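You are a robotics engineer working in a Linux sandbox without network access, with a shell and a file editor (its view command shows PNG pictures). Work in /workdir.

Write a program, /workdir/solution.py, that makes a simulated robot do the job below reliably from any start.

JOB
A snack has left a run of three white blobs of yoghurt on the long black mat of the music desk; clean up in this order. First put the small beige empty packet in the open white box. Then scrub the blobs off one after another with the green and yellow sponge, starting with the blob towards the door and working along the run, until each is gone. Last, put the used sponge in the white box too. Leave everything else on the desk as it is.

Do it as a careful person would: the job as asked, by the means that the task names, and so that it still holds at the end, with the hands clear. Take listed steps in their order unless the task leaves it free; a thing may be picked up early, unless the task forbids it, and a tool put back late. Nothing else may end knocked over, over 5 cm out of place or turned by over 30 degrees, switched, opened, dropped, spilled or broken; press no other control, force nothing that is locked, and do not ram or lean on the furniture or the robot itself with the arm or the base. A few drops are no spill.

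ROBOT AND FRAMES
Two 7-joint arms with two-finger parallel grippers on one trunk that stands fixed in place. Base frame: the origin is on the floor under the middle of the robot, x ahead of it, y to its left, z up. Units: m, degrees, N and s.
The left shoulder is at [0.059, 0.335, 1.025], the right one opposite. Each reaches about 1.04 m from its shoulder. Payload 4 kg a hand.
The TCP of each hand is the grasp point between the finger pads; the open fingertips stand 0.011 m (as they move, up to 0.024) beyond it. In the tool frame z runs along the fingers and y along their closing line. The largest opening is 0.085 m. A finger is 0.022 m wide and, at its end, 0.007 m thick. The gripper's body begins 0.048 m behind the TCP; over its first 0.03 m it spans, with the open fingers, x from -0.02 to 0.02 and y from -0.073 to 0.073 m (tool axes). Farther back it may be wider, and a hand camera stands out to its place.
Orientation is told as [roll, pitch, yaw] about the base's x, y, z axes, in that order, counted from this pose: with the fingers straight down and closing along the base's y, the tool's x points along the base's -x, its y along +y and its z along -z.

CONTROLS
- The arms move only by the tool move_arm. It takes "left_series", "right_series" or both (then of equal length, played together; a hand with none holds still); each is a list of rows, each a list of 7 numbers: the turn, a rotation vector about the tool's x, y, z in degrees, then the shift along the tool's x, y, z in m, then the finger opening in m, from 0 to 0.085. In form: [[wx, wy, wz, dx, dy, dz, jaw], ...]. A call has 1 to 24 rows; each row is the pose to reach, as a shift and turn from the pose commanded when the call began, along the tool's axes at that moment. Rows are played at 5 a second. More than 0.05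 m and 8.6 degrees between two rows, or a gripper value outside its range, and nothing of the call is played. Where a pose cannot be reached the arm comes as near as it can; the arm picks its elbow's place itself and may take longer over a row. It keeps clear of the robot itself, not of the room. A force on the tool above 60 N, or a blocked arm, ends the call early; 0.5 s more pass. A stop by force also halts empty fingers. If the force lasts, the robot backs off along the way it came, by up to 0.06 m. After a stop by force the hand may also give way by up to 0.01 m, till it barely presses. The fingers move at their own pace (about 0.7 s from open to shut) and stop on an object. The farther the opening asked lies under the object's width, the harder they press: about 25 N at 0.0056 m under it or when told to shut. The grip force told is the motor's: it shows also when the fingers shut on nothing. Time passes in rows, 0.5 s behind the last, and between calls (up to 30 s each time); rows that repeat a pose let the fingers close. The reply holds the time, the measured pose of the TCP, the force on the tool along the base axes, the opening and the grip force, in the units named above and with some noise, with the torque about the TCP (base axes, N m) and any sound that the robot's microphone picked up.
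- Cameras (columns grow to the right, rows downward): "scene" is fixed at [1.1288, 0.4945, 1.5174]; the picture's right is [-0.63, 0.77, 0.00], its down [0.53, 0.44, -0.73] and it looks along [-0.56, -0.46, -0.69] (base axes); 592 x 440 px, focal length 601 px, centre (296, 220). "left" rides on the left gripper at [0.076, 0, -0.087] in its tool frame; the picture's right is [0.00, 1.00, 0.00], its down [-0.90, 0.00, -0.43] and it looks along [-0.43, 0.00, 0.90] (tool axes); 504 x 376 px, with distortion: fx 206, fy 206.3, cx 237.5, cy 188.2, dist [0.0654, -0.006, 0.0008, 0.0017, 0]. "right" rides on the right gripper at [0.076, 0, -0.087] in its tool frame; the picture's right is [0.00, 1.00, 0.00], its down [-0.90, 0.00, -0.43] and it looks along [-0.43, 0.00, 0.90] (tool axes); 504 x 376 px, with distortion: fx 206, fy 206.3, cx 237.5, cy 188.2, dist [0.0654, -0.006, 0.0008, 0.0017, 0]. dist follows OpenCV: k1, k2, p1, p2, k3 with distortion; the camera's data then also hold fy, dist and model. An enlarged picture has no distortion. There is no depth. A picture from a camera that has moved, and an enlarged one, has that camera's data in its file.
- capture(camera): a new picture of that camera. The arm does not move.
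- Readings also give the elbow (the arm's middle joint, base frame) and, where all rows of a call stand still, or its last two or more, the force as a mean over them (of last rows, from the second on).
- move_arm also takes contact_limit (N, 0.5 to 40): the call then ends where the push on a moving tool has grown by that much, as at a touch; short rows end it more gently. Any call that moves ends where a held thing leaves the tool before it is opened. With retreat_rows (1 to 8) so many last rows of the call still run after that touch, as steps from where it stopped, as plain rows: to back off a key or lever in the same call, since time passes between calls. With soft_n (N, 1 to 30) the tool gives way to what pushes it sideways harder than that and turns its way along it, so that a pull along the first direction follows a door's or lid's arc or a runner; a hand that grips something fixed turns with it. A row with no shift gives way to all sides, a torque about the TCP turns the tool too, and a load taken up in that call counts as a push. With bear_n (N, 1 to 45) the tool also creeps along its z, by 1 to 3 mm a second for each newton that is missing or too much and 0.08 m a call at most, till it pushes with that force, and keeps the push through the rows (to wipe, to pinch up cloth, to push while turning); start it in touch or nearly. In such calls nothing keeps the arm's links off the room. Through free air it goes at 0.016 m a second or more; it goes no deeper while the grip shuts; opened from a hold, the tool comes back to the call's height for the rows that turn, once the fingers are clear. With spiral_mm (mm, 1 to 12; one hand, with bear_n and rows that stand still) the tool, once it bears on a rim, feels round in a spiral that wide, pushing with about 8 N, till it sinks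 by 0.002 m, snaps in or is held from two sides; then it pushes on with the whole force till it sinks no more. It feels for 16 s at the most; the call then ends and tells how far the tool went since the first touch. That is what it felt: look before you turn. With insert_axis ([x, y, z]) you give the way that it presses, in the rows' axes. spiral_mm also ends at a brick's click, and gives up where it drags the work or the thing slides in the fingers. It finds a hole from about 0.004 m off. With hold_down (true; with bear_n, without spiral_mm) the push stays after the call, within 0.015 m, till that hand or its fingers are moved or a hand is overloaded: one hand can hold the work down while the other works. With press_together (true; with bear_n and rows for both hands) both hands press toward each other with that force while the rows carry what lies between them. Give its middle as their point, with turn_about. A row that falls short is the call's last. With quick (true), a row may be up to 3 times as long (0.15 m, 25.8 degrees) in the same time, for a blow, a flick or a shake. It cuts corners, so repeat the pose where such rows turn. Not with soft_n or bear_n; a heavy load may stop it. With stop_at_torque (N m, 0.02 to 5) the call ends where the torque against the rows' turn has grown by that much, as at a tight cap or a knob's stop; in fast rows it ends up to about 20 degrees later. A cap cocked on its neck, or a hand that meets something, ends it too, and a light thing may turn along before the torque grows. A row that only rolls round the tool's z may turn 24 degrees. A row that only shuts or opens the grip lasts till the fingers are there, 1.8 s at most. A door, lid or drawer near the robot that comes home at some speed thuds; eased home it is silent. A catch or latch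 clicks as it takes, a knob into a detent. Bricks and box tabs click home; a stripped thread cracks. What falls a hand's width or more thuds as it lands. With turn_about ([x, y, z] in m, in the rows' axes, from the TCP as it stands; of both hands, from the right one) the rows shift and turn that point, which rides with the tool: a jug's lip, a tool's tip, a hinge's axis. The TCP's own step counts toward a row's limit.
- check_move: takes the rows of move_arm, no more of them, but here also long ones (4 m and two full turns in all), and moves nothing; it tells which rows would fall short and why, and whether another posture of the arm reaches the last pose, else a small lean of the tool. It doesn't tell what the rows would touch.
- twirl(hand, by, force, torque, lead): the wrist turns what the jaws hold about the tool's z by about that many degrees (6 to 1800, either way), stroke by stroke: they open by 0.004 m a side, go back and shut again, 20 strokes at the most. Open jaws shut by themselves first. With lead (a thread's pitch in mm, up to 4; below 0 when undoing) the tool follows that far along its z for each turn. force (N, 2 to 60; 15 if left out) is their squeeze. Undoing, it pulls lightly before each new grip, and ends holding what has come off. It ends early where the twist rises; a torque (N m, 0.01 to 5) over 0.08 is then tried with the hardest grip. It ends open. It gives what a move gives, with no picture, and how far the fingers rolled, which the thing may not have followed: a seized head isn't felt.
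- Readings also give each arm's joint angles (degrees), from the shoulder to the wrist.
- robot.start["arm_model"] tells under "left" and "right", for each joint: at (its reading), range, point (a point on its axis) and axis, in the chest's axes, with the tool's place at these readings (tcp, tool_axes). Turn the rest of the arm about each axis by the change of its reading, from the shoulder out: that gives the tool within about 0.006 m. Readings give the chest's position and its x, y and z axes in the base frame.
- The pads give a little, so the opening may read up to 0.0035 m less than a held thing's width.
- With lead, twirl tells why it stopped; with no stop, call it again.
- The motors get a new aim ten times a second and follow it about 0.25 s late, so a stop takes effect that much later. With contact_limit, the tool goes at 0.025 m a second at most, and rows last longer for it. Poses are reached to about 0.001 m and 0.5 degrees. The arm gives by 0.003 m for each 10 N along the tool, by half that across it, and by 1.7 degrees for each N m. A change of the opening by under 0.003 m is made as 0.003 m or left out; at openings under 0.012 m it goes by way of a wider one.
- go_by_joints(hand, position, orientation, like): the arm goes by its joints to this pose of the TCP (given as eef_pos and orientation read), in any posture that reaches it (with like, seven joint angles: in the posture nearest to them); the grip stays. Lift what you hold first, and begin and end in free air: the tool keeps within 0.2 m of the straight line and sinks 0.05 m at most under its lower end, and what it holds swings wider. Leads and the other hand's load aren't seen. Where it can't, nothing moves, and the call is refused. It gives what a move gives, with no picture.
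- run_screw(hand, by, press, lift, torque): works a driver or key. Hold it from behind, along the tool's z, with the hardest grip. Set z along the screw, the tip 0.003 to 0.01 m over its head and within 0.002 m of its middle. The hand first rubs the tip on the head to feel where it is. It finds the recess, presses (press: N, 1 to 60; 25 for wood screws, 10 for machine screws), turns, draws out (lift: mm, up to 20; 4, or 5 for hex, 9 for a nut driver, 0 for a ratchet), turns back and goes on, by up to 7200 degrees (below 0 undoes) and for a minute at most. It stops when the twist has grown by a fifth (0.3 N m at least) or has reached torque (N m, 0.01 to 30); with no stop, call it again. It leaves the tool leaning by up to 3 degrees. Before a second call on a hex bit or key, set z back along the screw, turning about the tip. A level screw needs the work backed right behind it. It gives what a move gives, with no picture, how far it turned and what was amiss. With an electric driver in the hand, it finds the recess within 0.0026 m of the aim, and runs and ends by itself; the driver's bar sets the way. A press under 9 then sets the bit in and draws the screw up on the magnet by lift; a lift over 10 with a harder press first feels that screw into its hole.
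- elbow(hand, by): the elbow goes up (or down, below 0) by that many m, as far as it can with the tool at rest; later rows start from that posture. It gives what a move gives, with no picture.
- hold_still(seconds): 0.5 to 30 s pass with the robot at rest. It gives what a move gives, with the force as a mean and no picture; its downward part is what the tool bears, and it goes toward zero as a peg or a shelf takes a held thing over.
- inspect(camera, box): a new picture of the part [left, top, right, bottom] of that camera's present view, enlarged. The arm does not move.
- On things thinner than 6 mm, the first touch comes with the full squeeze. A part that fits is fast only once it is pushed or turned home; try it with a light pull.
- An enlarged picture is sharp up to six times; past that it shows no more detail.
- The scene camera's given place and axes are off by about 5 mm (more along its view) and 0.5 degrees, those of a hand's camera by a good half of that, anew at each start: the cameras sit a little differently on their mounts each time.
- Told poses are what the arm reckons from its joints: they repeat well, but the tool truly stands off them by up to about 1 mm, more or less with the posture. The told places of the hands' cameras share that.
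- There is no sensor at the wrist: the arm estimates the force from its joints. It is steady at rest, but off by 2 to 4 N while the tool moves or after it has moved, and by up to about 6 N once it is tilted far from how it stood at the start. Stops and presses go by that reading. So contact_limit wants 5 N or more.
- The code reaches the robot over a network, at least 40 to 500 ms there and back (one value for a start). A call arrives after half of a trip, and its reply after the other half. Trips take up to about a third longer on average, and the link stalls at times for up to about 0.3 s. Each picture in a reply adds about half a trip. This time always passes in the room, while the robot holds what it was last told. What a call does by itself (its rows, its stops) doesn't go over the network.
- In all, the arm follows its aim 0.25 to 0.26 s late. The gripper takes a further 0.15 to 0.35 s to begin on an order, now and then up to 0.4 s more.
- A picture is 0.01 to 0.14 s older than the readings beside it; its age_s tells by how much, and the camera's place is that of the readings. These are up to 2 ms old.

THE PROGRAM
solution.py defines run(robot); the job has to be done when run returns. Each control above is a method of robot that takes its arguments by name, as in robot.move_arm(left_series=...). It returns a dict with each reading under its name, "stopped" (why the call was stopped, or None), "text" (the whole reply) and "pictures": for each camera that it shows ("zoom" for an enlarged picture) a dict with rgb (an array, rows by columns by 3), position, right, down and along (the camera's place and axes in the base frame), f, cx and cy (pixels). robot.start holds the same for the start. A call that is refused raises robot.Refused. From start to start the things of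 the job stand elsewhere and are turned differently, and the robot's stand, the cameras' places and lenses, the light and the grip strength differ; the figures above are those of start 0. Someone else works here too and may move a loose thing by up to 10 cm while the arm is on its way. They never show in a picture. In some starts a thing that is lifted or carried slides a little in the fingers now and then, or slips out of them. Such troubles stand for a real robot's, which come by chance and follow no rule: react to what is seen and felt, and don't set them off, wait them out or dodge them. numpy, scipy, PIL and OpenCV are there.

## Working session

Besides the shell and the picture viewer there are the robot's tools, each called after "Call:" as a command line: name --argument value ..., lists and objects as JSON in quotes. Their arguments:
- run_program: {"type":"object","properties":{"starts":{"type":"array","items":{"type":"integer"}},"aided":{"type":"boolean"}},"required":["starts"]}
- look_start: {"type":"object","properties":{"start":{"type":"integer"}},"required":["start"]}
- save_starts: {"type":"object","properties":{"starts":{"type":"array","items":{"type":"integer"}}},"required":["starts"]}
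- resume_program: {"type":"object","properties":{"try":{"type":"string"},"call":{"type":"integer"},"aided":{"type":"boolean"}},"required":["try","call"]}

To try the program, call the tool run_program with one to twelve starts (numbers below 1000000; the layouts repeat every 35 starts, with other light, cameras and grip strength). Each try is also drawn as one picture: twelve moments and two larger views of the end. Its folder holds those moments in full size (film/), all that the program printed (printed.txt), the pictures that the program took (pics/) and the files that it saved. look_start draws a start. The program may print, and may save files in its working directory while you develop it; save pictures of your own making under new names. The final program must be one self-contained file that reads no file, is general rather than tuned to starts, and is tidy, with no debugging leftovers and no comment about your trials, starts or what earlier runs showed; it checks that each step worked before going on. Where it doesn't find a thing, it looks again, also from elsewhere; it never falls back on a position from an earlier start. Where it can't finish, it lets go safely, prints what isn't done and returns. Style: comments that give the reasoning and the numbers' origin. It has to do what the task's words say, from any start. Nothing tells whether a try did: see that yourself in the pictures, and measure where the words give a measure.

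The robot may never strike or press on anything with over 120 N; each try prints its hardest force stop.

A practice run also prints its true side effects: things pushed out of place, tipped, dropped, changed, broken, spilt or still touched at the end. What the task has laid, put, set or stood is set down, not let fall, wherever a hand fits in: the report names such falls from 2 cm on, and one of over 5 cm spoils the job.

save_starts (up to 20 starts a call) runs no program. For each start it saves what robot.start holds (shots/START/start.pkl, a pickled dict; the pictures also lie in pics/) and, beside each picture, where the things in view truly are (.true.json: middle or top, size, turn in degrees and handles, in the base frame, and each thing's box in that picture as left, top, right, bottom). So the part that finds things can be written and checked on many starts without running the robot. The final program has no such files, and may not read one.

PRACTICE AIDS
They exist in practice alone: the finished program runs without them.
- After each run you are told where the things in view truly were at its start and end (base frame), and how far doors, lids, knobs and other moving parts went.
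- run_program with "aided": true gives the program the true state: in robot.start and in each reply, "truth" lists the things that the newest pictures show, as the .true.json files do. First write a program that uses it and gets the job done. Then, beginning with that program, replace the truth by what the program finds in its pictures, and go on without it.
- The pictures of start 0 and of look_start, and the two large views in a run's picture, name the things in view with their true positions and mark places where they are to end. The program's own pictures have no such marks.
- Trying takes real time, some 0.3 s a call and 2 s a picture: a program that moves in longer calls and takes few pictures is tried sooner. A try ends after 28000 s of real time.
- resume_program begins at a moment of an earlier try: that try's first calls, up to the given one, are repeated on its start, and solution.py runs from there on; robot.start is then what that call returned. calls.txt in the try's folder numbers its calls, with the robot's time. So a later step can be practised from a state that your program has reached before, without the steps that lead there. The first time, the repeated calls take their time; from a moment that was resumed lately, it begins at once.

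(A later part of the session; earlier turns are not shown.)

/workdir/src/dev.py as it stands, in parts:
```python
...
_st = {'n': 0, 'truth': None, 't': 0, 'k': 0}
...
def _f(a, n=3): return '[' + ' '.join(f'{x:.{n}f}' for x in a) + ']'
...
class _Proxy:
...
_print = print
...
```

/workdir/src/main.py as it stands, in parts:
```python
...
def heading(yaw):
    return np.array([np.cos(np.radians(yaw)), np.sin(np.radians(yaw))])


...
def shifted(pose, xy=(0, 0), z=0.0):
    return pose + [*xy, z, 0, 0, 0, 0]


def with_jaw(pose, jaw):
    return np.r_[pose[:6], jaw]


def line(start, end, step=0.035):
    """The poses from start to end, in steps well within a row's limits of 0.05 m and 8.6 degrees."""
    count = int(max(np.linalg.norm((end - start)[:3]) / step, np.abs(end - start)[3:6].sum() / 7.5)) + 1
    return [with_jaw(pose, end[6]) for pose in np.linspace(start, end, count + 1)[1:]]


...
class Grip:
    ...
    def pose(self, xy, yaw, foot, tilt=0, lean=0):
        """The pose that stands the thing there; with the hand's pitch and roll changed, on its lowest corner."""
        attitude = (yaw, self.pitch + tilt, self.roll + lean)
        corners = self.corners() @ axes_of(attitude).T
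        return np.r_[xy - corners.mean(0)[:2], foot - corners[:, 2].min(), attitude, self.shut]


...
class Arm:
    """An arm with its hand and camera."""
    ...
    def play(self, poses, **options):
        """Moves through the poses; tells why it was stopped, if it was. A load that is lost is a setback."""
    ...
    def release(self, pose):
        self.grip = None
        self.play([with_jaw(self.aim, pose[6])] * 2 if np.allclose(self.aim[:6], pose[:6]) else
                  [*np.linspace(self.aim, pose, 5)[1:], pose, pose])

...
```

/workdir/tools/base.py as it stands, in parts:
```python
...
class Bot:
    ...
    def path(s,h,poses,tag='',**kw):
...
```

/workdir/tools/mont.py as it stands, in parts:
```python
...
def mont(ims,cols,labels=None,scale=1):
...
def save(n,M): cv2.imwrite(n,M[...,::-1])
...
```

```bash
cd /workdir && sed -n 800,1200p src/main.py
```

```text
        return self.pose[2] - goal[2]

    def close(self, grip):
        self.play([with_jaw(self.aim, grip.shut)] * 2)
        # The pads give by up to 3.5 mm. Any other width means that the thing is askew, or that it is something else.
        if self.squeeze < 1.5 or abs(self.pose[6] - grip.shut) > 0.007:
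            self.release(with_jaw(self.aim, grip.wide))
            raise Setback(f'the {self.name} hand got no proper hold on the {grip.kind.name}')
        self.grip = grip

    def release(self, pose):
        self.grip = None
        self.play([with_jaw(self.aim, pose[6])] * 2 if np.allclose(self.aim[:6], pose[:6]) else
                  [*np.linspace(self.aim, pose, 5)[1:], pose, pose])

    def swing(self, pose):
        """Goes by the joints into a posture with the elbow up and the last joint near the middle of its range."""
        reply = self.robot.go_by_joints(hand=self.name, position=pose[:3].tolist(),
                                        orientation=[0.0, float(pose[4]), float((pose[3] + 180) % 360 - 180)],
                                        like=[5 + 15 * self.side, 35, 0, 85, 0, 25, 0])
        self.aim = with_jaw(pose, self.aim[6])
        self.note(reply)
        self.aim = with_jaw(self.pose, self.aim[6])


# ----------------------------------------------------------------------------------------------------------- the job

class Job:
    """The steps. Each starts from what is held and seen, so that it can be begun again after a setback."""

    def __init__(self, robot):
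        self.robot, self.desk = robot, Desk()
        self.arms = self.worker, self.helper = Arm(robot, 'left'), Arm(robot, 'right')
        self.stains = []  # the blobs, by their numbers, of which more than a few drops stayed

    def persist(self, step, *arguments):
        for _ in range(8):
            try:
                return step(*arguments)
            except Setback as setback:
                print(f'Trying again: {setback}.')
        raise Stuck('too many setbacks')

    # Looking

    def picture(self, arm, data=None):
        if data is None:
            data = self.robot.capture(camera=arm.name)['pictures'][arm.name]
        return Picture(arm, data, np.vstack([each.blocks(each.pose, 0.007) for each in self.arms]))

    def look(self, arm):
        self.desk.update(self.picture(arm), held=next((each.grip.kind for each in self.arms if each.grip), None))

    def travel(self, arm, goal):
        arm.travel(goal, self.desk.z + CRUISE)

    def park(self, arm):
        """Out of the other arm's way and clear of the desk."""
        place = np.array([0.52, 0.42 * arm.side, self.desk.z + 0.25, 180 * arm.side, 35, 0, OPEN])
        if not arm.is_at(place, 0.01):
            self.travel(arm, place)

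    def make_way(self, arm):
        self.park(next(each for each in self.arms if each is not arm))

    def look_down(self, arm, xy):
        """At a pitch of 25 the camera looks straight down; 0.27 over the mat it sees 0.25 to either side."""
        self.make_way(arm)
        front = self.desk.bounds[0, 0] + 0.04
        if arm.grip:
            # A load hides what lies under it, so the look is from the side, and from lower down in case it slips.
            place, jaw = (front + 0.01, xy[1] - 0.17 * arm.side, self.desk.z + 0.12), arm.grip.shut
        else:
            place, jaw = (max(xy[0] - 0.04, front), xy[1], self.desk.z + 0.16), OPEN
        self.travel(arm, np.array([*place, 180 * arm.side, 28, 0, jaw]))
        self.look(arm)

    def locate(self, kind):
        """Where the thing lies. If that is not known, it is looked for along the mat, nearest to the hands first."""
        (front, right), (back, left) = self.desk.bounds
        active = min(self.arms, key=lambda arm: arm.pose[2])
        places = sorted(np.linspace(right + 0.1, left - 0.1, 7), key=lambda y: abs(y - active.pose[1]))
        for x, y in product((front + 0.09, back - 0.06), places):
            if kind in self.desk.things:
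                break
            arm = next((arm for arm in self.arms if arm.grip), None) or max(self.arms, key=lambda arm: arm.side * y)
            # A loaded hand looks only from places that it can reach over the mat.
            if not arm.grip or arm.side * y > 0:
                self.look_down(arm, (x, y))
        if kind not in self.desk.things:
            raise Stuck(f'the {kind.name} is nowhere to be seen on the mat')
        return self.desk.things[kind]

    def locate_all(self):
        """Makes sure that all that is not held is known, so that the hands can keep clear of it."""
        for kind in (BOX, SPONGE, PACKET):
            if all(arm.grip is None or arm.grip.kind is not kind for arm in self.arms):
                self.locate(kind)

    def find_door(self):
        """Tilts a hand up from its upright start so that its camera looks across the desk, then to either side."""
        for yaw, arm in product((0, -40, 40), self.arms[::-1]):
            self.travel(arm, np.array([0.5, 0.3 * arm.side, 1.15, yaw, -45, 0, OPEN]))
            door = self.picture(arm).door()
            if door is not None:
                return door
        raise Stuck('the door is nowhere to be seen')

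    def survey(self):
        """Maps the desk, calibrates the cameras, puts the blobs in order and gives the hands their roles."""
        door, desk, pictures = self.find_door(), self.desk, []
        for arm in self.arms[::-1]:
            arm.swing(np.array([0.58, 0.22 * arm.side, 1.02, 180 * arm.side, 35, 0, OPEN]))
        for x, y in ((0.58, 0.22), (0.64, 0.15), (0.52, 0.30)):
            for arm in self.arms:
                self.travel(arm, np.array([x, y * arm.side, 1.02, 180 * arm.side, 35, 0, OPEN]))
                pictures.append(self.picture(arm))
            if desk.survey(pictures):
                break
        else:
            raise Stuck('no mat with three blobs is to be seen')
        calibrate(pictures, desk)
        desk.survey(pictures)
        # Close pictures with the hand turned tell a camera's shift on its mount from a shift of the blobs.
        close = []
        for arm, yaws in zip(self.arms[::-1], ((110,), (190, 100))):
            self.make_way(arm)
            for yaw in arm.side * np.array(yaws):
                xy = np.mean(desk.blobs, axis=0) + 0.055 * heading(yaw)
                self.travel(arm, np.array([*xy, desk.z + 0.12, yaw, 30, 0, OPEN]))
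                close.append(self.picture(arm))
        calibrate(pictures + close, desk)
        if not desk.survey(pictures):
            raise Stuck('the pictures disagree on the blobs')
        for picture in pictures + close:
            desk.update(picture)
        run = max((a - b for a, b in combinations(desk.blobs, 2)), key=np.linalg.norm)
        desk.blobs.sort(key=lambda blob: -np.sign(run @ door) * (blob @ run))
        if self.locate(BOX).xy[1] < np.mean(desk.blobs, axis=0)[1]:
            self.helper, self.worker = self.arms

    # Moving things

    def pick(self, arm, grip, pose):
        """Takes the thing, with one look from above it and one more before the fingers close."""
        kind, planned = grip.kind, self.desk.things[grip.kind]
        self.make_way(arm)
        self.travel(arm, with_jaw(pose, grip.wide))
        self.look(arm)
        block = self.desk.things.get(kind)
        if block is None or block.off(planned) > 0.008 or BOX not in self.desk.things:
            raise Setback(f'the {kind.name} or the box is not where it was')
        pose = grip.pose(block.xy, pose[3] + (block.yaw - planned.yaw + 90) % 180 - 90, block.foot)
        if self.desk.hand_clearance(with_jaw(pose, grip.wide), but=[kind]) < 0:
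            raise Setback(f'something is in the way of the {kind.name}')
        self.travel(arm, with_jaw(pose, grip.wide))
        del self.desk.things[kind]
        if arm.lower(pose) > 0.004:
            raise Setback(f'the fingers met something above the {kind.name}')
        # A thing that leans fits no outline from so near; whether it is there, the fingers will tell.
        seen = self.desk.view(self.picture(arm)).find(kind)
        if seen is not None and np.linalg.norm(seen.xy - block.xy) > 0.015:
            raise Setback(f'the {kind.name} moved while the hand came down')
        arm.close(grip)
        self.travel(arm, arm.aim)

    def put(self, arm, plan):
        """Sets the load down as plan() says, which is asked again after a look from above; tells if it got there."""
        down, free = plan()
        for _ in range(3):
            self.travel(arm, down)
            self.look(arm)
            down, free = plan()
            if np.linalg.norm((down - arm.aim)[:2]) < 0.015:
                break
        self.travel(arm, down)
        kind = arm.grip.kind
        # A load that has slid down in the fingers touches early; one that lands on the box's rim, 0.04 early.
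        if arm.lower(shifted(down, z=-0.001)) > 0.022:
            self.travel(arm, down)
            return False
        arm.release(with_jaw(arm.aim + free - down, free[6]))
        if kind.soft:
            self.shed(arm, kind)
        self.travel(arm, arm.aim)
        return True

    def shed(self, arm, kind):
        """Foam can cling to a pad. Sliding the open fingers along it strips it off, against a wall if need be."""
        rest = arm.aim
        for way in (1, -1, 1):
            slides = (shifted(rest, way * length * heading(rest[3])) for length in (0.032, 0.024, 0.016))
            end = next((pose for pose in slides if self.desk.hand_clearance(pose, but=[PACKET]) > 0.002
                        and arm.stretch(pose) < REACH), rest)
            arm.play([*line(arm.aim, end, 0.01), end])
            self.travel(arm, end)
            # Only if it has stayed behind does it show the outline of a flat block on the ground.
            block = self.desk.view(self.picture(arm)).find(kind)
            if block is not None and block.size == kind.size:
                return
            arm.lower(end)

    def lay_down(self, arm):
        """Lays the arm's load on a free place of the mat, ready for the worker."""
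        def plan():
            self.locate_all()
            pose = self.desk.relay(arm, arm.grip, self.worker)
            if pose is None:
                raise Stuck(f'there is no free place for the {arm.grip.kind.name}')
            return pose, with_jaw(pose, arm.grip.wide)

        done = self.put(arm, plan)
        self.look(arm)
        if not done:
            raise Setback(f'the {arm.grip.kind.name} met something on its way down to the mat')

    def choose_grasp(self, kind):
        """The best grasp: a lasting one of the worker's, or at a cost one by which either hand passes the thing on."""
        self.locate_all()
        desk, block = self.desk, self.locate(kind)
        direct = desk.lasting_grasp(self.worker, kind, block)
        options = [(cost + 4, arm, grip, pose) for arm in self.arms for cost, grip, pose in desk.grasps(arm, kind, block)]
        for cost, arm, grip, pose in sorted(options, key=lambda option: option[0]):
            if direct and direct[0] <= cost:
                break
            if desk.relay(arm, grip, self.worker) is not None:
                return arm, grip, pose
        if direct:
            return self.worker, *direct[1:]
        raise Stuck(f'neither hand can take the {kind.name} where it lies')

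    def fetch(self, kind):
        """Gets the thing into the worker's hand, in a grip that suits the rest of the job."""
        for _ in range(3):
            if not any(arm.grip for arm in self.arms):
                self.pick(*self.choose_grasp(kind))
            if self.worker.grip and self.desk.suits(self.worker, self.worker.grip):
                return
            self.lay_down(next(arm for arm in self.arms if arm.grip))
        raise Setback(f'the {kind.name} does not come to lie well')

    def stowed(self, kind):
        self.locate(kind)
        self.locate(BOX)
        return kind in self.desk.things and self.desk.in_box(kind)

    def stow(self, kind):
        """Puts the thing in the box, and looks whether it lies there."""
        def plan():
            self.locate_all()
            poses = self.desk.stowing(self.worker, self.worker.grip)
            if poses is None:
                raise Stuck(f'the hand cannot get into the box with the {kind.name}')
            return poses

        if not any(arm.grip for arm in self.arms) and self.stowed(kind):
            return
        self.fetch(kind)
        self.make_way(self.worker)
        if kind is SPONGE:
            # Held over the box, it would hide too much of it.
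            self.look_down(self.worker, self.locate(BOX).xy)
        done = self.put(self.worker, plan)
        self.look_down(self.worker, self.locate(BOX).xy)
        if not done:
            # Either the box or the load was not where it was thought to be. That look and a new grip mend both.
            self.lay_down(self.worker)
        if not self.stowed(kind):
            raise Setback(f'the {kind.name} does not lie in the box')

    # Scrubbing

    def watch(self, blob):
        """Sets the helper beside the run, low enough to see under the lifted sponge; returns a way to look."""
        helper, yaw = self.helper, 110 * self.helper.side
        self.travel(helper, np.array([*blob + 0.25 * heading(yaw), self.desk.z + 0.09, yaw, 55, 0, OPEN]))
        picture = self.picture(helper)
        area = Block(blob, 0, (6 * BLOB_RADIUS, 6 * BLOB_RADIUS, 0), self.desk.z)
        pixels = np.clip(picture.pixels(area.vertices()), 0, picture.rgb.shape[1::-1])
        box = [int(value) for value in (*np.maximum(pixels.min(0) - 6, 0), *pixels.max(0))]
        return lambda: self.picture(helper, self.robot.inspect(camera=helper.name, box=box)['pictures']['zoom'])

    def rub(self, spot, depth):
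        """Rubs the sponge round over the spot, pressed down by that depth, and lifts it out of the helper's view."""
        worker = self.worker
        ring = self.desk.stroke(worker, worker.grip, spot, self.desk.blobs[1:])
        if ring is None:
            raise Setback('the sponge cannot get at the yoghurt')
        middle = np.mean(ring, axis=0)
        self.travel(worker, middle)
        # The foam is the spring that sets the force: 3 mm give 5 to 10 N. It is coming down as it starts to circle.
        way = line(worker.aim, shifted(middle, z=0.010), 0.02) + [shifted(pose, z=-depth) for pose in ring * 4]
        stopped = worker.play(way[:24])
        self.travel(worker, np.r_[self.desk.blobs[0] + (0, 0.03 * worker.side), middle[2:]])
        if stopped:
            raise Setback(f'the scrubbing was stopped ({stopped})')

    def scrub(self, number):
        """Scrubs the first blob that is left, then what remains of it, till the helper sees no more."""
        blob, spared = self.desk.blobs[0], self.desk.blobs[1:]
        self.fetch(SPONGE)
        self.look(self.worker)
        self.locate(BOX)
        close_up = self.watch(blob)
        spot, depth, before = blob, 0.003, np.inf
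        for _ in range(6):
            self.rub(spot, depth)
            left = self.desk.residue(close_up(), blob, spared)
            if not len(left):
                break
            if len(left) > 0.7 * before:
                depth = min(depth + 0.0015, 0.006)
            # Next comes the middle of as much as the sponge covers at once.
            together = np.linalg.norm(left[::3, None] - left, axis=2) < 0.025
            spot, before = left[together[together.sum(1).argmax()]].mean(0), len(left)
        else:
            # A drop is some 5 square mm, a blob 1300.
            if len(left) > 30:
                self.stains.append(number)
        self.desk.blobs.pop(0)

    def leave(self):
        """Sets down what is still held, where it can, and takes both hands away."""
        for arm in sorted(self.arms, key=lambda arm: arm.grip is None):
            if arm.grip:
                try:
                    self.lay_down(arm)
                except (Setback, Stuck):
                    if arm.grip:
                        arm.lower(shifted(arm.aim, z=self.desk.z - arm.blocks(arm.aim)[..., 2].min()))
                        arm.release(with_jaw(arm.aim, arm.grip.loose))
            if abs(arm.aim[3]) > 60:
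                self.park(arm)


def run(robot):
    job = Job(robot)
    steps = [('look over the desk', job.survey),
             ('put the packet in the box', job.stow, PACKET),
             *((f'scrub off blob {number}', job.scrub, number) for number in (1, 2, 3)),
             ('put the sponge in the box', job.stow, SPONGE)]
    try:
        while steps:
            job.persist(*steps[0][1:])
            steps.pop(0)
    except (Stuck, robot.Refused) as reason:
        print(f'Giving up: {reason}.')
    undone = [f'scrub off the rest of blob {number}' for number in job.stains] + [step[0] for step in steps]
    try:
        job.persist(job.leave)
    except (Stuck, robot.Refused):
        undone.append('take the hands away')
    print(f'Not done: {"; ".join(undone)}.' if undone else 'The desk is clean.')
```

```bash
cd /workdir && cat src/dev.py && cat tools/lg.sh && ls runs/019_start34 runs/019_start34/pics | head -80 && tail -25 runs/019_start34/log.txt | cut -c1-260
```

```text
# ---- development logging (not part of the final program)
import time as _time, traceback as _tb, pickle as _pk, sys as _sys
_log = open('log.txt', 'w', buffering=1)
_st = {'n': 0, 'truth': None, 't': 0, 'k': 0}
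_N = {PACKET: 'empty packet', SPONGE: 'sponge', BOX: 'storage box'}
def _L(*a): print(*a, file=_log)
def _f(a, n=3): return '[' + ' '.join(f'{x:.{n}f}' for x in a) + ']'
def _who():
    return '>'.join(f.name for f in _tb.extract_stack()[:-2] if f.name in
                    'survey find_door locate look_down park pick put lay_down stow watch rub scrub leave travel lower close release swing shed'.split())
class _Proxy:
    def __init__(s, r): s._r = r; s.start = r.start; s.Refused = r.Refused; s.keep(r.start)
    def keep(s, rep):
        if rep.get('truth'):
            t = rep['truth']; t = t['things'] if isinstance(t, dict) else t
            _st['truth'] = {x['name']: x for x in t}
    def __getattr__(s, name):
        def call(**kw):
            _st['n'] += 1
            try: rep = getattr(s._r, name)(**kw)
            except s.Refused as e:
                _L(_st['n'], name, 'REFUSED', e, _who()); raise
            s.keep(rep)
            if 'left_eef_pos' in rep:
                hands = [h for h in ('left', 'right') if f'{h}_series' in kw or kw.get('hand') == h] or []
                _st['t'] = rep['time_s']
                txt = ' '.join(f"{h[0]}{len(kw.get(h+'_series', []))} {_f(rep[h+'_eef_pos'],4)} ypr{_f(rep[h+'_orientation'][::-1],0)} w{rep[h+'_width']*1000:.1f} g{rep[h+'_grip_force']:.1f} F{_f(rep[h+'_wrist_force'],1)} q7 {rep[h+'_joint angles'][6]:.0f}" for h in hands)
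                extra = {k: v for k, v in rep.items() if k in ('sound', 'sounds', 'heard') and v}
                _L(_st['n'], f"t{rep['time_s']:.1f}", name if name != 'move_arm' else '', _who(), txt, 'STOP ' + str(rep['stopped']) if rep['stopped'] else '', extra or '')
                _st.setdefault('texts', open('texts.txt', 'w', buffering=1)).write(f"--{_st['n']}\n{rep['text']}\n") if 'texts' not in _st else _st['texts'].write(f"--{_st['n']}\n{rep['text']}\n")
            return rep
        return call
def _show(v):
    im = np.zeros(v.seen.shape + (3,), np.uint8); im[v.seen] = 90; im[v.bare] = 20
    im[v.white] = 255; im[v.beige] = (230, 170, 120); im[v.spongy] = (0, 200, 0); im[v.red] = (255, 0, 0); im[~v.seen] = (0, 0, 120)
    return im
_upd = Desk.update
def _update(self, picture, held=None):
    before = dict(self.things); _upd(self, picture, held); out = []
    for kind in _N:
        b = self.things.get(kind); tr = (_st['truth'] or {}).get(_N[kind])
        if b is before.get(kind): continue
        if b is None: out.append(f'{kind.name} LOST'); continue
        e = f" err{_f((b.xy - tr['centre'][:2]) * 1000, 0)}z{(tr['centre'][2]-self.z)*1000:.0f} " + (f"{(b.yaw - tr['yaw'] + 90) % 180 - 90:.0f}" if 'yaw' in tr else '') if tr else ''
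        out.append(f"{kind.name} {_f(b.xy)} y{b.yaw:.0f} h{b.size[2]*1000:.0f} f{(b.foot-self.z)*1000:.0f}{' GUESS' if self.seen_from[kind] > 9 else ''}{e}")
    _st['k'] += 1
    _L(f"{_st['n']}   look{_st['k']}", picture.arm.name[0], '; '.join(out))
    _pk.dump((picture.arm.name, picture.arm.mount, picture.told, picture.lens, picture.rgb, picture.filled, picture.hiding, self.bounds, self.z), open(f"look{_st['k']}.pkl", 'wb'))
Desk.update = _update
_res = Desk.residue
def _residue(self, picture, blob, spared):
    left = _res(self, picture, blob, spared)
    _L(f"{_st['n']}   residue", len(left), _f((left.mean(0) - blob) * 1000, 0) if len(left) else '')
    return left
Desk.residue = _residue
_sur = Job.survey
def _survey(self):
    _sur(self); d = self.desk
    _L('   survey', d.z, _f(d.bounds.ravel()), [_f(b) for b in d.blobs], self.worker.name, [_f(a.mount * 1000, 1) for a in self.arms])
Job.survey = _survey
_print = print
def print(*a, **k):
    _print(*a, **k)
    if 'file' not in k: _print('!!', *a, file=_log)
_run = run
def run(robot):
    t = _time.process_time()
    try: _run(_Proxy(robot))
    except Exception: _L(_tb.format_exc()); raise
    _print(f"calls {_st['n']} time {_st['t']:.0f} cpu {_time.process_time() - t:.0f}")
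#!/bin/sh
# usage: lg.sh run start from to
awk -v a=$3 -v b=$4 '{ if ($1 ~ /^[0-9]+$/) n=$1; if (n>=a && n<=b) print }' /workdir/runs/$1_start$2/log.txt | sed 's/>travel>travel/>tr/; s/ q7 [-0-9]*//' | cut -c1-175
runs/019_start34:
calls.txt
film
film.png
log.txt
look1.pkl
look10.pkl
look11.pkl
look12.pkl
look13.pkl
look14.pkl
look15.pkl
look2.pkl
look3.pkl
look4.pkl
look5.pkl
look6.pkl
look7.pkl
look8.pkl
look9.pkl
pics
printed.txt
solution.py
texts.txt

runs/019_start34/pics:
000_left.json
000_left.png
000_right.json
000_right.png
000_scene.json
000_scene.png
002_right.json
002_right.png
008_left.json
008_left.png
010_right.json
010_right.png
014_right.json
014_right.png
018_left.json
018_left.png
020_left.json
020_left.png
023_left.json
023_left.png
026_left.json
026_left.png
032_left.json
032_left.png
039_left.json
039_left.png
042_left.json
042_left.png
045_left.json
045_left.png
049_left.json
049_left.png
052_right.json
052_right.png
057_zoom.json
057_zoom.png
062_zoom.json
062_zoom.png
063_left.json
063_left.png
065_right.json
065_right.png
070_zoom.json
070_zoom.png
071_left.json
071_left.png
073_right.json
073_right.png
078_zoom.json
078_zoom.png
083_zoom.json
083_zoom.png
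088_zoom.json
088_zoom.png
62 t125.2  scrub>rub>travel>travel l6 [0.6710 0.0997 0.8539] ypr[160 30 0] w41.6 g6.3 F[0.4 -1.6 -2.4] q7 -14  
63   residue 14 [15 -29]
64 t126.5  scrub>rub>travel>travel l2 [0.6809 0.0425 0.8533] ypr[160 30 -0] w41.6 g5.5 F[0.8 -2.2 -2.4] q7 -18  
65 t131.9  scrub>rub l24 [0.6774 0.0513 0.7853] ypr[160 31 0] w42.2 g6.7 F[7.6 -3.9 2.4] q7 -18  
66 t134.1  scrub>rub>travel>travel l7 [0.6704 0.0988 0.8537] ypr[160 30 0] w41.6 g5.9 F[0.8 -1.8 -3.6] q7 -12  
67   residue 3 [26 -67]
68 t136.2  scrub>rub>travel>travel l3 [0.6918 0.0054 0.8534] ypr[160 30 0] w41.6 g6.0 F[0.2 -1.2 -2.4] q7 -20  
69 t141.7  scrub>rub l24 [0.6888 0.0153 0.7856] ypr[160 31 0] w41.9 g6.8 F[6.7 -5.5 1.5] q7 -21  
70 t143.9  scrub>rub>travel>travel l8 [0.6705 0.0995 0.8543] ypr[160 30 0] w41.6 g6.0 F[-0.5 -1.2 -2.3] q7 -12  
71   residue 0 
72 t147.3  stow>park>travel>travel r13 [0.5201 -0.4204 1.0031] ypr[-180 35 -0] w85.1 g0.0 F[-1.4 2.6 -0.1] q7 28  
73 t148.7  stow>look_down>travel>travel l3 [0.6737 0.1336 0.8729] ypr[-180 28 0] w41.6 g6.0 F[-0.8 -0.5 -1.5] q7 -30  
74   look13 l packet [0.710 0.285] y39 h16 f3 err[0 6]z12 1
75 t151.1  stow>put>travel>travel l7 [0.6678 0.3256 0.8624] ypr[-137 20 0] w41.6 g6.4 F[0.6 -3.4 -1.3] q7 -49  
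76   look14 l 
77 t152.3  stow>put>travel>travel l1 [0.6676 0.3264 0.8626] ypr[-138 20 -0] w41.6 g5.3 F[1.0 -2.4 -1.0] q7 -49  
78 t155.6  stow>put>lower l4 [0.6677 0.3257 0.7952] ypr[-138 20 -0] w41.9 g5.9 F[-0.4 -2.1 2.2] q7 -50  
79 t157.4  stow>put>release l6 [0.6799 0.3135 0.7940] ypr[-137 20 -0] w75.9 g0.1 F[0.0 -1.0 -1.0] q7 -51  
80 t159.1  stow>put>shed l5 [0.6568 0.2919 0.7951] ypr[-137 20 -0] w75.9 g0.2 F[3.2 0.6 0.2] q7 -54  
81 t160.7  stow>put>shed>travel>travel l5 [0.6568 0.2917 0.8398] ypr[-137 20 -0] w75.9 g0.2 F[0.8 -2.4 -2.0] q7 -53  
83 t161.7  stow>put>travel>travel l1 [0.6567 0.2918 0.8396] ypr[-137 20 -0] w75.9 g0.0 F[0.8 -2.4 -1.9] q7 -53  
84 t163.8  stow>look_down>travel>travel l7 [0.6635 0.3036 0.9124] ypr[180 28 -0] w84.8 g0.1 F[0.2 -2.2 -1.8] q7 -9  
85   look15 l packet [0.715 0.271] y49 h16 f3 err[1 0]z12 -0; sponge [0.671 0.324] y52 h32 f3 err[-0 1]z20 ; box [0.692 0.303] y133 h50 f0 err[1 -0]z25 0
86 t166.0  leave>park>travel>travel l6 [0.5193 0.4194 1.0036] ypr[-180 35 -0] w84.8 g0.0 F[1.0 -2.4 -2.9] q7 30  
!! The desk is clean.
```

```bash
cd /workdir && tail -25 runs/019_start19/log.txt | cut -c1-260; echo; tail -25 runs/019_start21/log.txt | cut -c1-260; cat tools/looks.py
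```

```text
73 t146.9  scrub>rub>travel>travel l2 [0.6629 -0.0457 0.8541] ypr[160 30 0] w41.2 g5.5 F[-0.5 -0.6 -0.5] q7 -28  
74 t152.4  scrub>rub l24 [0.6598 -0.0359 0.7864] ypr[160 31 0] w41.6 g7.2 F[3.5 -2.7 3.0] q7 -30  
75 t154.6  scrub>rub>travel>travel l7 [0.6713 0.0091 0.8543] ypr[160 30 0] w41.2 g5.6 F[0.0 0.4 1.1] q7 -22  
76   residue 0 
77   look15 l 
78 t156.3  scrub>watch>travel>travel r3 [0.5852 -0.1647 0.8441] ypr[-110 55 0] w85.1 g0.1 F[-0.9 -0.6 0.9] q7 89  
80 t157.6  scrub>rub>travel>travel l2 [0.6665 0.0714 0.8542] ypr[160 30 0] w41.2 g6.0 F[1.1 0.9 -0.6] q7 -17  
81 t163.0  scrub>rub l24 [0.6635 0.0816 0.7862] ypr[160 31 0] w41.6 g6.6 F[3.2 -2.7 4.4] q7 -17  
82 t164.8  scrub>rub>travel>travel l6 [0.6718 0.0992 0.8534] ypr[160 30 0] w41.2 g5.4 F[0.2 0.7 -0.8] q7 -16  
83   residue 0 
84 t168.3  stow>park>travel>travel r13 [0.5197 -0.4196 1.0039] ypr[-180 35 -0] w85.1 g0.1 F[-0.5 0.7 0.4] q7 32  
85 t170.3  stow>look_down>travel>travel l3 [0.6747 0.1306 0.8719] ypr[180 28 0] w41.2 g5.5 F[0.3 0.6 -1.9] q7 -33  
86   look16 l 
87 t173.2  stow>put>travel>travel l9 [0.7039 0.3152 0.8620] ypr[-124 20 0] w41.2 g5.2 F[-0.8 -2.0 0.5] q7 -62  
88   look17 l 
89 t175.2  stow>put>travel>travel l1 [0.7037 0.3154 0.8628] ypr[-125 20 0] w41.2 g5.7 F[-0.9 -1.4 0.1] q7 -62  
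90 t178.5  stow>put>lower l4 [0.7040 0.3154 0.7966] ypr[-125 20 0] w41.6 g6.0 F[-0.9 -0.8 2.0] q7 -63  
91 t180.4  stow>put>release l6 [0.7189 0.3060 0.7947] ypr[-125 20 0] w76.4 g0.1 F[-0.6 -1.4 -0.9] q7 -64  
92 t182.0  stow>put>shed l5 [0.7008 0.2796 0.7952] ypr[-125 20 0] w76.4 g0.5 F[-0.5 -0.1 -0.1] q7 -66  
93 t183.7  stow>put>shed>travel>travel l5 [0.7004 0.2788 0.8396] ypr[-125 20 0] w76.4 g0.1 F[-0.4 -1.4 -0.3] q7 -66  
95 t184.8  stow>put>travel>travel l1 [0.7003 0.2788 0.8393] ypr[-125 20 0] w76.4 g0.1 F[-0.4 -1.4 -0.3] q7 -66  
96 t187.2  stow>look_down>travel>travel l9 [0.6897 0.3000 0.9132] ypr[-180 28 0] w85.1 g0.1 F[0.3 0.1 -0.5] q7 -9  
97   look18 l packet [0.763 0.274] y64 h16 f3 err[2 -0]z12 1; sponge [0.707 0.314] y65 h32 f3 err[1 1]z20 ; box [0.729 0.298] y147 h50 f0 err[1 0]z25 0
98 t189.7  leave>park>travel>travel l7 [0.5185 0.4196 1.0019] ypr[-180 35 -0] w85.1 g0.0 F[0.6 1.0 0.4] q7 30  
!! The desk is clean.

78 t147.8  scrub>rub>travel>travel l6 [0.6710 0.0511 0.8544] ypr[160 35 0] w40.7 g5.3 F[-1.5 -0.9 0.1] q7 -10  
79   residue 52 [-1 -28]
80 t149.6  scrub>rub>travel>travel l2 [0.6632 -0.0063 0.8545] ypr[160 35 0] w40.7 g5.0 F[-1.4 -0.2 -1.0] q7 -15  
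81 t154.9  scrub>rub l24 [0.6606 0.0032 0.7865] ypr[160 36 0] w41.1 g7.2 F[2.6 -3.9 5.4] q7 -14  
82 t156.9  scrub>rub>travel>travel l7 [0.6705 0.0509 0.8552] ypr[160 35 0] w40.7 g5.3 F[-1.6 -0.9 -0.7] q7 -9  
83   residue 2 [12 32]
84 t157.7  scrub>rub>travel>travel l1 [0.6776 0.0563 0.8547] ypr[160 35 0] w40.7 g5.0 F[-1.8 -0.6 -0.1] q7 -8  
85 t163.1  scrub>rub l24 [0.6749 0.0659 0.7864] ypr[160 36 0] w41.1 g6.0 F[2.7 -3.7 5.4] q7 -7  
86 t165.0  scrub>rub>travel>travel l6 [0.6714 0.0516 0.8545] ypr[160 35 0] w40.7 g5.9 F[-0.3 0.3 0.3] q7 -8  
87   residue 0 
88 t168.2  stow>park>travel>travel r13 [0.5210 -0.4194 1.0032] ypr[180 35 -0] w85.1 g0.2 F[-1.6 0.4 2.1] q7 27  
89 t169.6  stow>look_down>travel>travel l4 [0.6745 0.0701 0.8731] ypr[180 28 0] w40.7 g5.2 F[-0.6 -1.0 -1.9] q7 -28  
90   look16 l packet [0.684 0.235] y117 h16 f3 err[0 9]z12 2
91 t172.9  stow>put>travel>travel l9 [0.7372 0.2580 0.8629] ypr[118 25 0] w40.7 g4.7 F[-1.3 -0.4 0.2] q7 61  
92   look17 l 
93 t173.8  stow>put>travel>travel l1 [0.7373 0.2580 0.8630] ypr[118 25 0] w40.7 g5.3 F[-1.2 -0.5 0.1] q7 61  
94 t177.1  stow>put>lower l4 [0.7371 0.2583 0.7959] ypr[118 25 0] w41.1 g6.6 F[-1.1 0.3 1.8] q7 62  
95 t178.9  stow>put>release l6 [0.7214 0.2495 0.7954] ypr[118 25 0] w75.9 g0.0 F[-1.9 -1.2 0.1] q7 62  
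96 t180.4  stow>put>shed l5 [0.7061 0.2773 0.7953] ypr[118 25 0] w75.9 g0.2 F[-1.9 -0.2 -1.7] q7 64  
97 t182.0  stow>put>shed>travel>travel l5 [0.7062 0.2779 0.8403] ypr[118 25 0] w75.9 g0.1 F[-0.6 -0.4 -0.1] q7 63  
99 t182.9  stow>put>travel>travel l1 [0.7061 0.2779 0.8400] ypr[118 25 0] w75.9 g0.1 F[-0.7 -0.4 -0.1] q7 63  
100 t185.2  stow>look_down>travel>travel l9 [0.6692 0.2405 0.9137] ypr[-180 28 0] w85.1 g0.0 F[-2.1 -0.6 -0.8] q7 -9  
101   look18 l packet [0.679 0.225] y119 h16 f3 err[1 2]z12 0; sponge [0.729 0.253] y124 h32 f3 err[1 1]z20 
102 t187.8  leave>park>travel>travel l8 [0.5204 0.4197 1.0035] ypr[180 35 0] w85.1 g0.1 F[-1.4 0.3 -0.9] q7 38  
!! The desk is clean.
import sys,pickle; sys.path.insert(0,'/workdir/tools')
from offline import *
def getlook(run,k):
    name,mount,told,lens,rgb,filled,hiding,bounds,z=pickle.load(open(f'/workdir/runs/{run}/look{k}.pkl','rb'))
    p=Picture.__new__(Picture); p.arm=types.SimpleNamespace(name=name,mount=mount); p.told,p.lens,p.rgb,p.filled,p.hiding=told,lens,rgb,filled,hiding
    return p,bounds,z
if __name__=='__main__':
    ims=[];lab=[]; mode=sys.argv[1]
    for a in sys.argv[2:]:
        run,ks=a.split(':'); run=run.replace('_','_start')
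        for k in ks.split(','):
            p,b,z=getlook(run,k); im=p.rgb.copy()
            if 'c' in mode:
                cv2.drawContours(im,cv2.findContours(p.clear().astype(np.uint8),cv2.RETR_LIST,cv2.CHAIN_APPROX_NONE)[0],-1,(255,0,255),1)
            ims.append(im); lab.append(f'{run[4:]} {k}')
            if 'm' in mode:
                m=show(View(p,b,z))[::-1,::-1]; ims.append(cv2.resize(m,(504,int(504*m.shape[0]/m.shape[1])),interpolation=cv2.INTER_AREA)); lab.append('')
    mont.save('view/a.png',mont.mont(ims,4,lab,.8))
```

```bash
cd /workdir && ls runs/019_start34/pics | tail -16; ls runs/019_start34/film; cat runs/019_start34/printed.txt; cat tools/last.py; tail -15 runs/019_start34/calls.txt | cut -c1-200; grep -A6 -e '^--7[89]' -e '^--8[01]' runs/019_start34/texts.txt | cut -c1-400 | head -60
```

```text
073_right.json
073_right.png
078_zoom.json
078_zoom.png
083_zoom.json
083_zoom.png
088_zoom.json
088_zoom.png
091_left.json
091_left.png
094_left.json
094_left.png
101_left.json
101_left.png
104_left.json
104_left.png
00_0s.png
01_23s.png
02_38s.png
03_47s.png
04_59s.png
05_73s.png
06_84s.png
07_102s.png
08_123s.png
09_132s.png
10_151s.png
11_166s.png
The desk is clean.
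calls 86 time 166 cpu 4
import sys,glob,cv2; sys.path.insert(0,'/workdir/tools'); import mont
f=sorted(glob.glob(f'/workdir/runs/{sys.argv[1]}*/pics/*.png'))[-int(sys.argv[2]):]
ims=[]
for x in f:
    im=cv2.imread(x)[...,::-1]
    im=cv2.resize(im,(400,300),interpolation=cv2.INTER_AREA) if 'scene' in x or 'zoom' in x else cv2.resize(im[90:370,60:433],(400,300))
    ims.append(im)
mont.save('/workdir/view/a.png',mont.mont(ims,4,[x[-14:-4] for x in f]))
72 147.3 s move_arm
73 148.7 s move_arm
74 148.8 s capture
75 151.1 s move_arm
76 151.2 s capture
77 152.3 s move_arm
78 155.6 s move_arm
79 157.4 s move_arm
80 159.1 s move_arm
81 160.7 s move_arm
82 160.8 s capture
83 161.7 s move_arm
84 163.8 s move_arm
85 163.9 s capture
86 166.0 s move_arm
--78
time_s: 155.6
left_eef_pos: [0.6677, 0.3257, 0.7952]
left_orientation: [-0.1, 20.1, -137.5]
left_wrist_force: [-0.4, -2.1, 2.2]
left_wrist_torque: [0.36, 0.18, 0.2]
left_width: 0.0419
--
--79
time_s: 157.4
left_eef_pos: [0.6799, 0.3135, 0.794]
left_orientation: [-0.1, 20.2, -137.3]
left_wrist_force: [0.0, -1.0, -1.0]
left_mean force: [0.03, -0.96, -0.96]
left_wrist_torque: [0.16, 0.08, 0.04]
--
--80
time_s: 159.1
left_eef_pos: [0.6568, 0.2919, 0.7951]
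left_orientation: [-0.1, 20.2, -137.4]
left_wrist_force: [3.2, 0.6, 0.2]
left_wrist_torque: [0.19, 0.49, 0.1]
left_width: 0.0759
--
--81
time_s: 160.7
left_eef_pos: [0.6568, 0.2917, 0.8398]
left_orientation: [-0.1, 20.2, -137.3]
left_wrist_force: [0.8, -2.4, -2.0]
left_mean force: [0.67, -2.32, -1.94]
left_wrist_torque: [0.37, 0.14, 0.13]
```

```bash
cd /workdir && python3 - <<'E'
import sys,glob,cv2; sys.path.insert(0,'tools'); import mont
ims=[];lab=[]
for r in ('019_start34','019_start19','019_start21'):
    f=sorted(glob.glob(f'runs/{r}/pics/*_left.png'))[-3:]
    for x in f:
        im=cv2.imread(x)[...,::-1]; ims.append(im); lab.append(r[9:]+' '+x[-12:-4])
mont.save('view/a.png',mont.mont(ims,3,lab))
E
```

```text
(no output)
```

View /workdir/view/a.png

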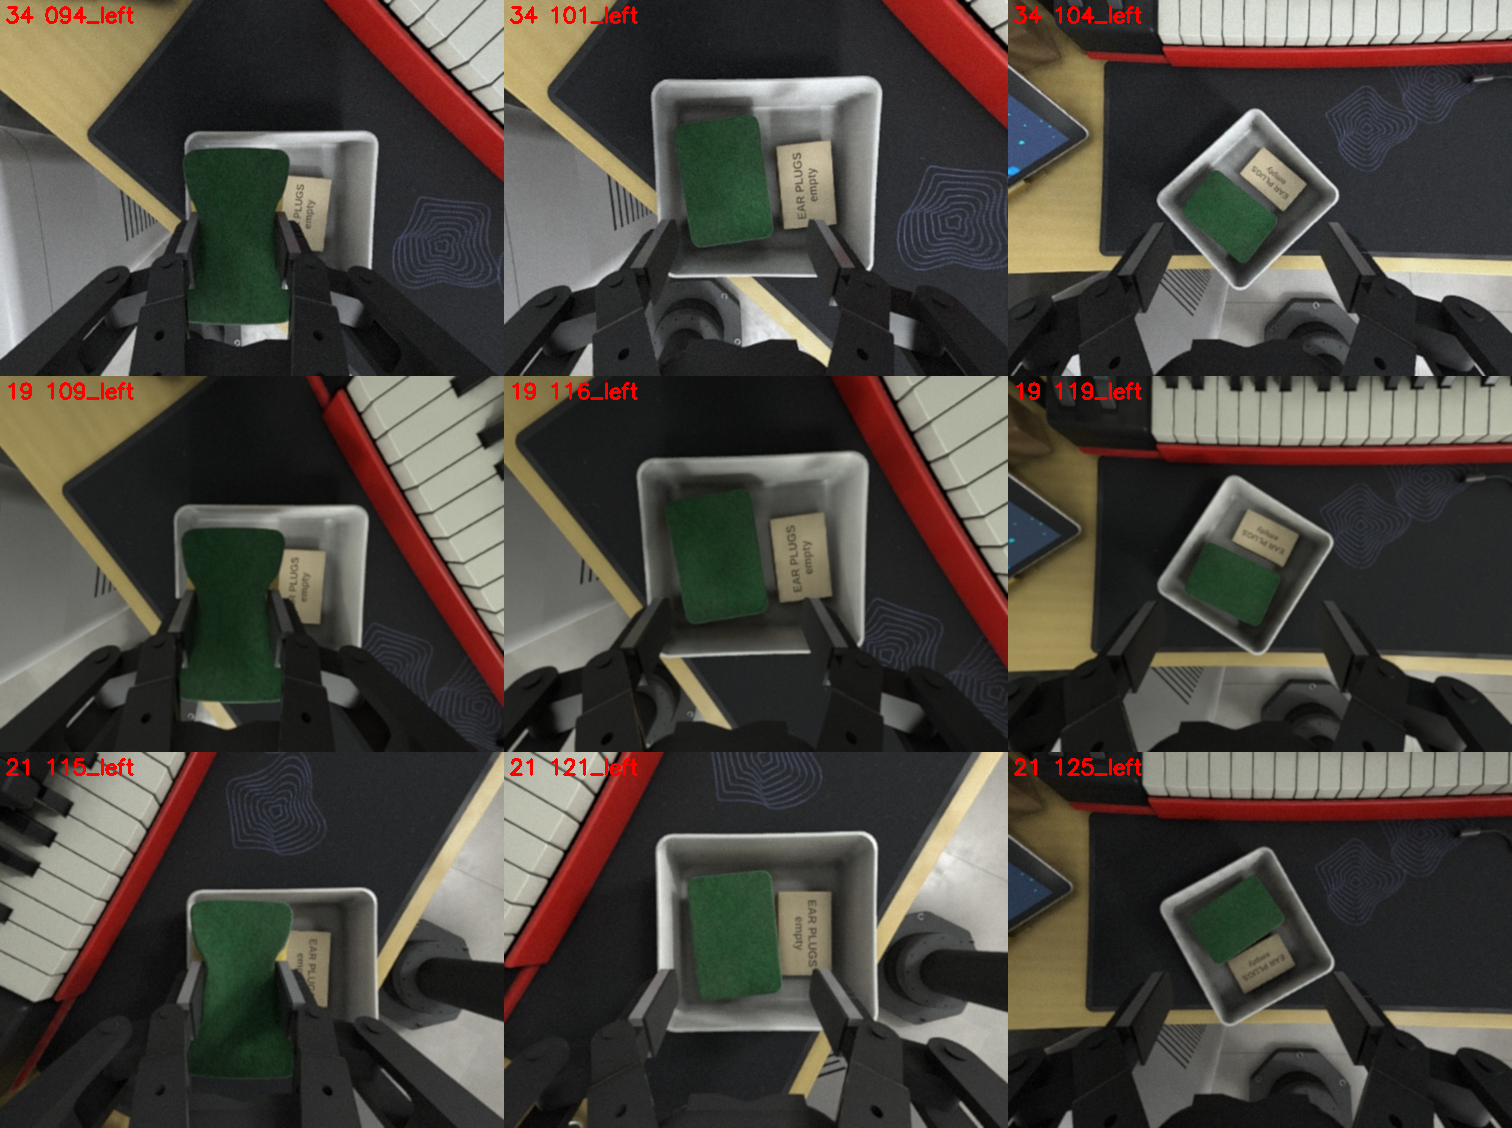

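```bash
cd /workdir && cat src/restore.py; echo ------; cat src/exp1.py | head -60; echo -----; cat src/exp2.py | head -40; ls runs | tail -15
```

```text
def restore(robot, bounds, blobs, mounts, things):
    job = Job(robot); d = job.desk
    d.bounds = np.reshape(bounds, (2, 2)); d.keyboard = np.array([0, d.bounds[1, 0]]); d.blobs = [np.array(b) for b in blobs]
    for a, m in zip(job.arms, mounts): a.mount = np.array(m) / 1000
    for a in job.arms:
        a.aim[3] = a.pose[3] = (a.pose[3] * a.side % 360) * a.side
    for kind, (x, y, yaw) in things.items():
        d.things[kind] = Block(np.array([x, y]), yaw, kind.size, d.z, kind.corner); d.seen_from[kind] = .3
    d.box_yaw = things[BOX][2]
    return job
------

def run(robot):
    robot = _Proxy(robot)
    job = restore(robot, [0.573, -0.393, 0.805, 0.481], [[0.619, -0.110], [0.619, -0.020], [0.619, 0.069]],
                  [[-0.1, -0.3, 1.3, -1.2, 2.3, 2.0], [0.7, -0.3, -1.9, 2.4, 1.2, 2.2]], {BOX: (.65, .353, 29), SPONGE: (.713, .06, 90)})
    L, R = job.arms
    L.grip = Grip(PACKET, PACKET.size, 15, 0); L.aim[6] = L.grip.shut
    z = L.aim[2]
    job.travel(L, L.aim)
    for xy, slide in (((0.70, -0.13), 0), ((0.70, -0.06), 0), ((0.64, -0.2), 0), ((0.64, 0.16), 0)):
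        pose = L.grip.pose(np.array(xy), 180 if xy[1] > -.15 else 150, job.desk.z)
        job.travel(L, pose)
        print(xy, L.stretch(pose), L.lower(shifted(pose, z=-0.001)))
        job.travel(L, L.aim)
    job.travel(L, np.array([.62, .2, .88, 180, 25, 0, L.grip.shut]))
    job.travel(R, np.array([.62, -.12, .95, -180, 28, 0, OPEN]))
    robot.capture(camera='right')
    robot.inspect(camera='right', box=[100, 50, 400, 300])
    robot.capture(camera='left')
-----

def run(robot):
    job = Job(_Proxy(robot)); job.survey(); d = job.desk
    k = int(1000 * d.things[PACKET].xy.sum())
    rng = np.random.default_rng(k + 1)
    try:
        for i in range(5):
            job.persist(job.fetch, PACKET)
            w = job.worker; job.make_way(w)
            kind = SPONGE if i % 3 != 2 else BOX
            t = d.things[kind]
            while True:
                xy = t.xy + rng.uniform(-.11, .11, 2); yaw = rng.uniform(100, 210)
                pose = w.grip.pose(xy, yaw, d.z)
                if -.004 < t.beside(xy) < .016 and d.bounds[0, 0] + .04 < xy[0] < d.bounds[1, 0] - .08 and xy[1] < d.things[BOX].xy[1] - .04 and w.stretch(pose) < REACH: break
            job.travel(w, pose)
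            w.release(with_jaw(w.aim, w.grip.wide))
            print('DROP', kind.name, (xy - t.xy).round(3), round(yaw))
            job.robot.hold_still(seconds=0.5)
            job.look_down(w, xy)
            if job.stowed(PACKET): break
            job.persist(job.fetch, PACKET)
            if i < 4: job.persist(job.lay_down, job.worker)
        job.persist(job.stow, PACKET)
    except Stuck as e:
        print('STUCK', e)
    job.leave()
016_start34
017_start34
018_start34
019_start17
019_start19
019_start21
019_start22
019_start24
019_start25
019_start26
019_start27
019_start28
019_start34
019_start6
019_start9
```

```bash
cd /workdir && grep survey runs/019_start34/log.txt | tail -1 | cut -c1-300; grep -h 'box \[' runs/019_start34/log.txt | tail -2 | cut -c1-200
cat > src/exp3.py <<'E'

def run(robot):
    robot = _Proxy(robot)
    L = Arm(robot, 'left')
    L.aim[6] = 0.04
    def show(tag):
        robot.capture(camera='left')
        s = _st['truth'].get('sponge')
        _print(tag, _f(L.pose[:3], 4), f'{L.pose[6]*1000:.1f}', 'sponge', _f(s['centre'], 4) if s else None, s.get('yaw') if s else None, {k: v for k, v in s.items() if k not in ('centre', 'yaw', 'name', 'box', 'size')} if tag == 'start' else '')
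    show('start')
    a = L.aim.copy()
    L.release(with_jaw(shifted(a, 0.018 * heading(a[3] + 90)), 0.076))
    show('released')
    rest = L.aim.copy()
    for d in (0.016, 0.032):
        e = shifted(rest, d * heading(rest[3])); L.play([*line(L.aim, e, 0.01), e]); show(f'slid {d}')
    for z in (0.012, 0.024, 0.036, 0.045):
        f = shifted(e, z=z); L.play([f]); show(f'up {z}')
E
cat src/main.py src/dev.py src/exp3.py > solution.py
```

```text
   survey 0.753 [0.624 -0.397 0.857 0.483] ['[0.671 -0.111]', '[0.671 -0.021]', '[0.671 0.069]'] left ['[0.0 -0.3 2.6 -0.7 2.1 0.1]', '[-0.5 -0.9 0.5 -6.4 -0.6 -4.0]']
31   look8 l packet [0.710 0.278] y38 h16 f3 err[0 -1]z12 0; box [0.693 0.303] y133 h50 f0 err[1 -1]z25 1
85   look15 l packet [0.715 0.271] y49 h16 f3 err[1 0]z12 -0; sponge [0.671 0.324] y52 h32 f3 err[-0 1]z20 ; box [0.692 0.303] y133 h50 f0 err[1 -0]z25 0
```

Call:
resume_program --try "019_start34" --call 78 --aided true

```text
start 34: the program ran to its end; ended at 165 s after 15 calls; force stops 0; side effects: none; picture: runs/020_start34/film.png
truly, at the start (base frame, m): empty packet middle [0.784, -0.078, 0.761], turned 9.0 degrees; storage box middle [0.692, 0.304, 0.778], turned -48.0 degrees; sponge middle [0.765, 0.06, 0.769]; desk mat middle [0.744, 0.044, 0.751], turned -90.0 degrees; cooler power button middle [0.363, 0.489, 0.76], slid to -0.0 (shut 0.0, open 0.001); short adapter cable middle [0.826, -0.002, 0.757], turned -90.0 degrees; cooler speed button middle [0.331, 0.518, 0.76], slid to -0.0 (shut 0.0, open 0.001); microphone middle [0.944, 0.266, 0.945], turned to 0.0 degrees (shut 0.0, open 60.0)
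truly, at the end (base frame, m): empty packet middle [0.713, 0.275, 0.765], turned 45.0 degrees; storage box middle [0.692, 0.304, 0.778], turned -48.0 degrees; sponge middle [0.676, 0.316, 0.773]; lowest g piano key middle [0.923, 0.295, 0.793], turned to -0.0 degrees (shut 0.0, open 3.0); lowest a piano key middle [0.923, 0.27, 0.793], turned to -0.0 degrees (shut 0.0, open 3.0); lowest f piano key middle [0.924, 0.32, 0.793], turned to -0.0 degrees (shut 0.0, open 3.0); lowest b piano key middle [0.923, 0.245, 0.793], turned to -0.0 degrees (shut 0.0, open 3.0); desk mat middle [0.744, 0.044, 0.751], turned -90.0 degrees; low c piano key middle [0.923, 0.226, 0.793], turned to -0.0 degrees (shut 0.0, open 3.0); low d piano key middle [0.923, 0.201, 0.793], turned to -0.0 degrees (shut 0.0, open 3.0); low e piano key middle [0.922, 0.175, 0.793], turned to -0.0 degrees (shut 0.0, open 3.0); low f piano key middle [0.921, 0.157, 0.793], turned to -0.0 degrees (shut 0.0, open 3.0); lowest g sharp piano key middle [0.958, 0.282, 0.8], turned to -0.0 degrees (shut 0.0, open 3.0); lowest f sharp piano key middle [0.958, 0.308, 0.8], turned to -0.0 degrees (shut 0.0, open 3.0); lowest a sharp piano key middle [0.957, 0.256, 0.8], turned to -0.0 degrees (shut 0.0, open 3.0); microphone middle [0.944, 0.266, 0.945], turned to 0.0 degrees (shut 0.0, open 60.0)
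truly, parts that move: cooler power button slides from 0 (shut) to 1 (open) mm: -0 at the start, -0 to -0 on the way, -0 at the end; cooler speed button slides from 0 (shut) to 1 (open) mm: -0 at the start, -0 to -0 on the way, -0 at the end; microphone turns from 0 (shut) to 60 (open) degrees: 0 at the start, 0 to 0 on the way, 0 at the end; high a piano key turns from 0 (shut) to 3 (open) degrees: -0 at the start, -0 to -0 on the way, -0 at the end; high b piano key turns from 0 (shut) to 3 (open) degrees: -0 at the start, -0 to -0 on the way, -0 at the end; high g piano key turns from 0 (shut) to 3 (open) degrees: -0 at the start, -0 to -0 on the way, -0 at the end; highest c piano key turns from 0 (shut) to 3 (open) degrees: -0 at the start, -0 to -0 on the way, -0 at the end; high f piano key turns from 0 (shut) to 3 (open) degrees: -0 at the start, -0 to -0 on the way, -0 at the end
start [0.6674 0.3257 0.7954] 41.9 sponge [0.6700 0.3290 0.7750] None {'corners': [[0.723, 0.336, 0.785], [0.682, 0.381, 0.785], [0.617, 0.322, 0.766], [0.659, 0.276, 0.767]], 'top_z': 0.795}
released [0.6797 0.3134 0.7943] 75.9 sponge [0.6760 0.3180 0.7730] None 
slid 0.016 [0.6681 0.3023 0.7952] 75.9 sponge [0.6760 0.3160 0.7730] None 
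slid 0.032 [0.6564 0.2917 0.7948] 75.9 sponge [0.6760 0.3160 0.7730] None 
up 0.012 [0.6560 0.2920 0.8067] 75.9 sponge [0.6760 0.3160 0.7730] None 
up 0.024 [0.6565 0.2913 0.8192] 75.9 sponge [0.6760 0.3160 0.7730] None 
up 0.036 [0.6563 0.2917 0.8311] 75.9 sponge [0.6760 0.3160 0.7730] None 
up 0.045 [0.6563 0.2918 0.8402] 75.9 sponge [0.6760 0.3160 0.7730] None
```

```bash
cd /workdir && cat > src/exp3.py <<'E'

def run(robot):
    robot = _Proxy(robot)
    L = Arm(robot, 'left')
    L.aim[6] = 0.076
    def show(tag):
        robot.capture(camera='left')
        s = _st['truth'].get('sponge')
        _print(tag, _f(L.pose[:3], 4), f'{L.pose[6]*1000:.1f}', 'sponge', _f(s['centre'], 4) if s else None, [c[2] for c in s['corners']], s['top_z'])
    show('start')
    e = L.aim.copy()
    for z in (0.009, 0.018, 0.027, 0.036, 0.045):
        f = shifted(e, z=z); L.play([f]); show(f'up {z}')
E
cat src/main.py src/dev.py src/exp3.py > solution.py
```

```text
(no output)
```

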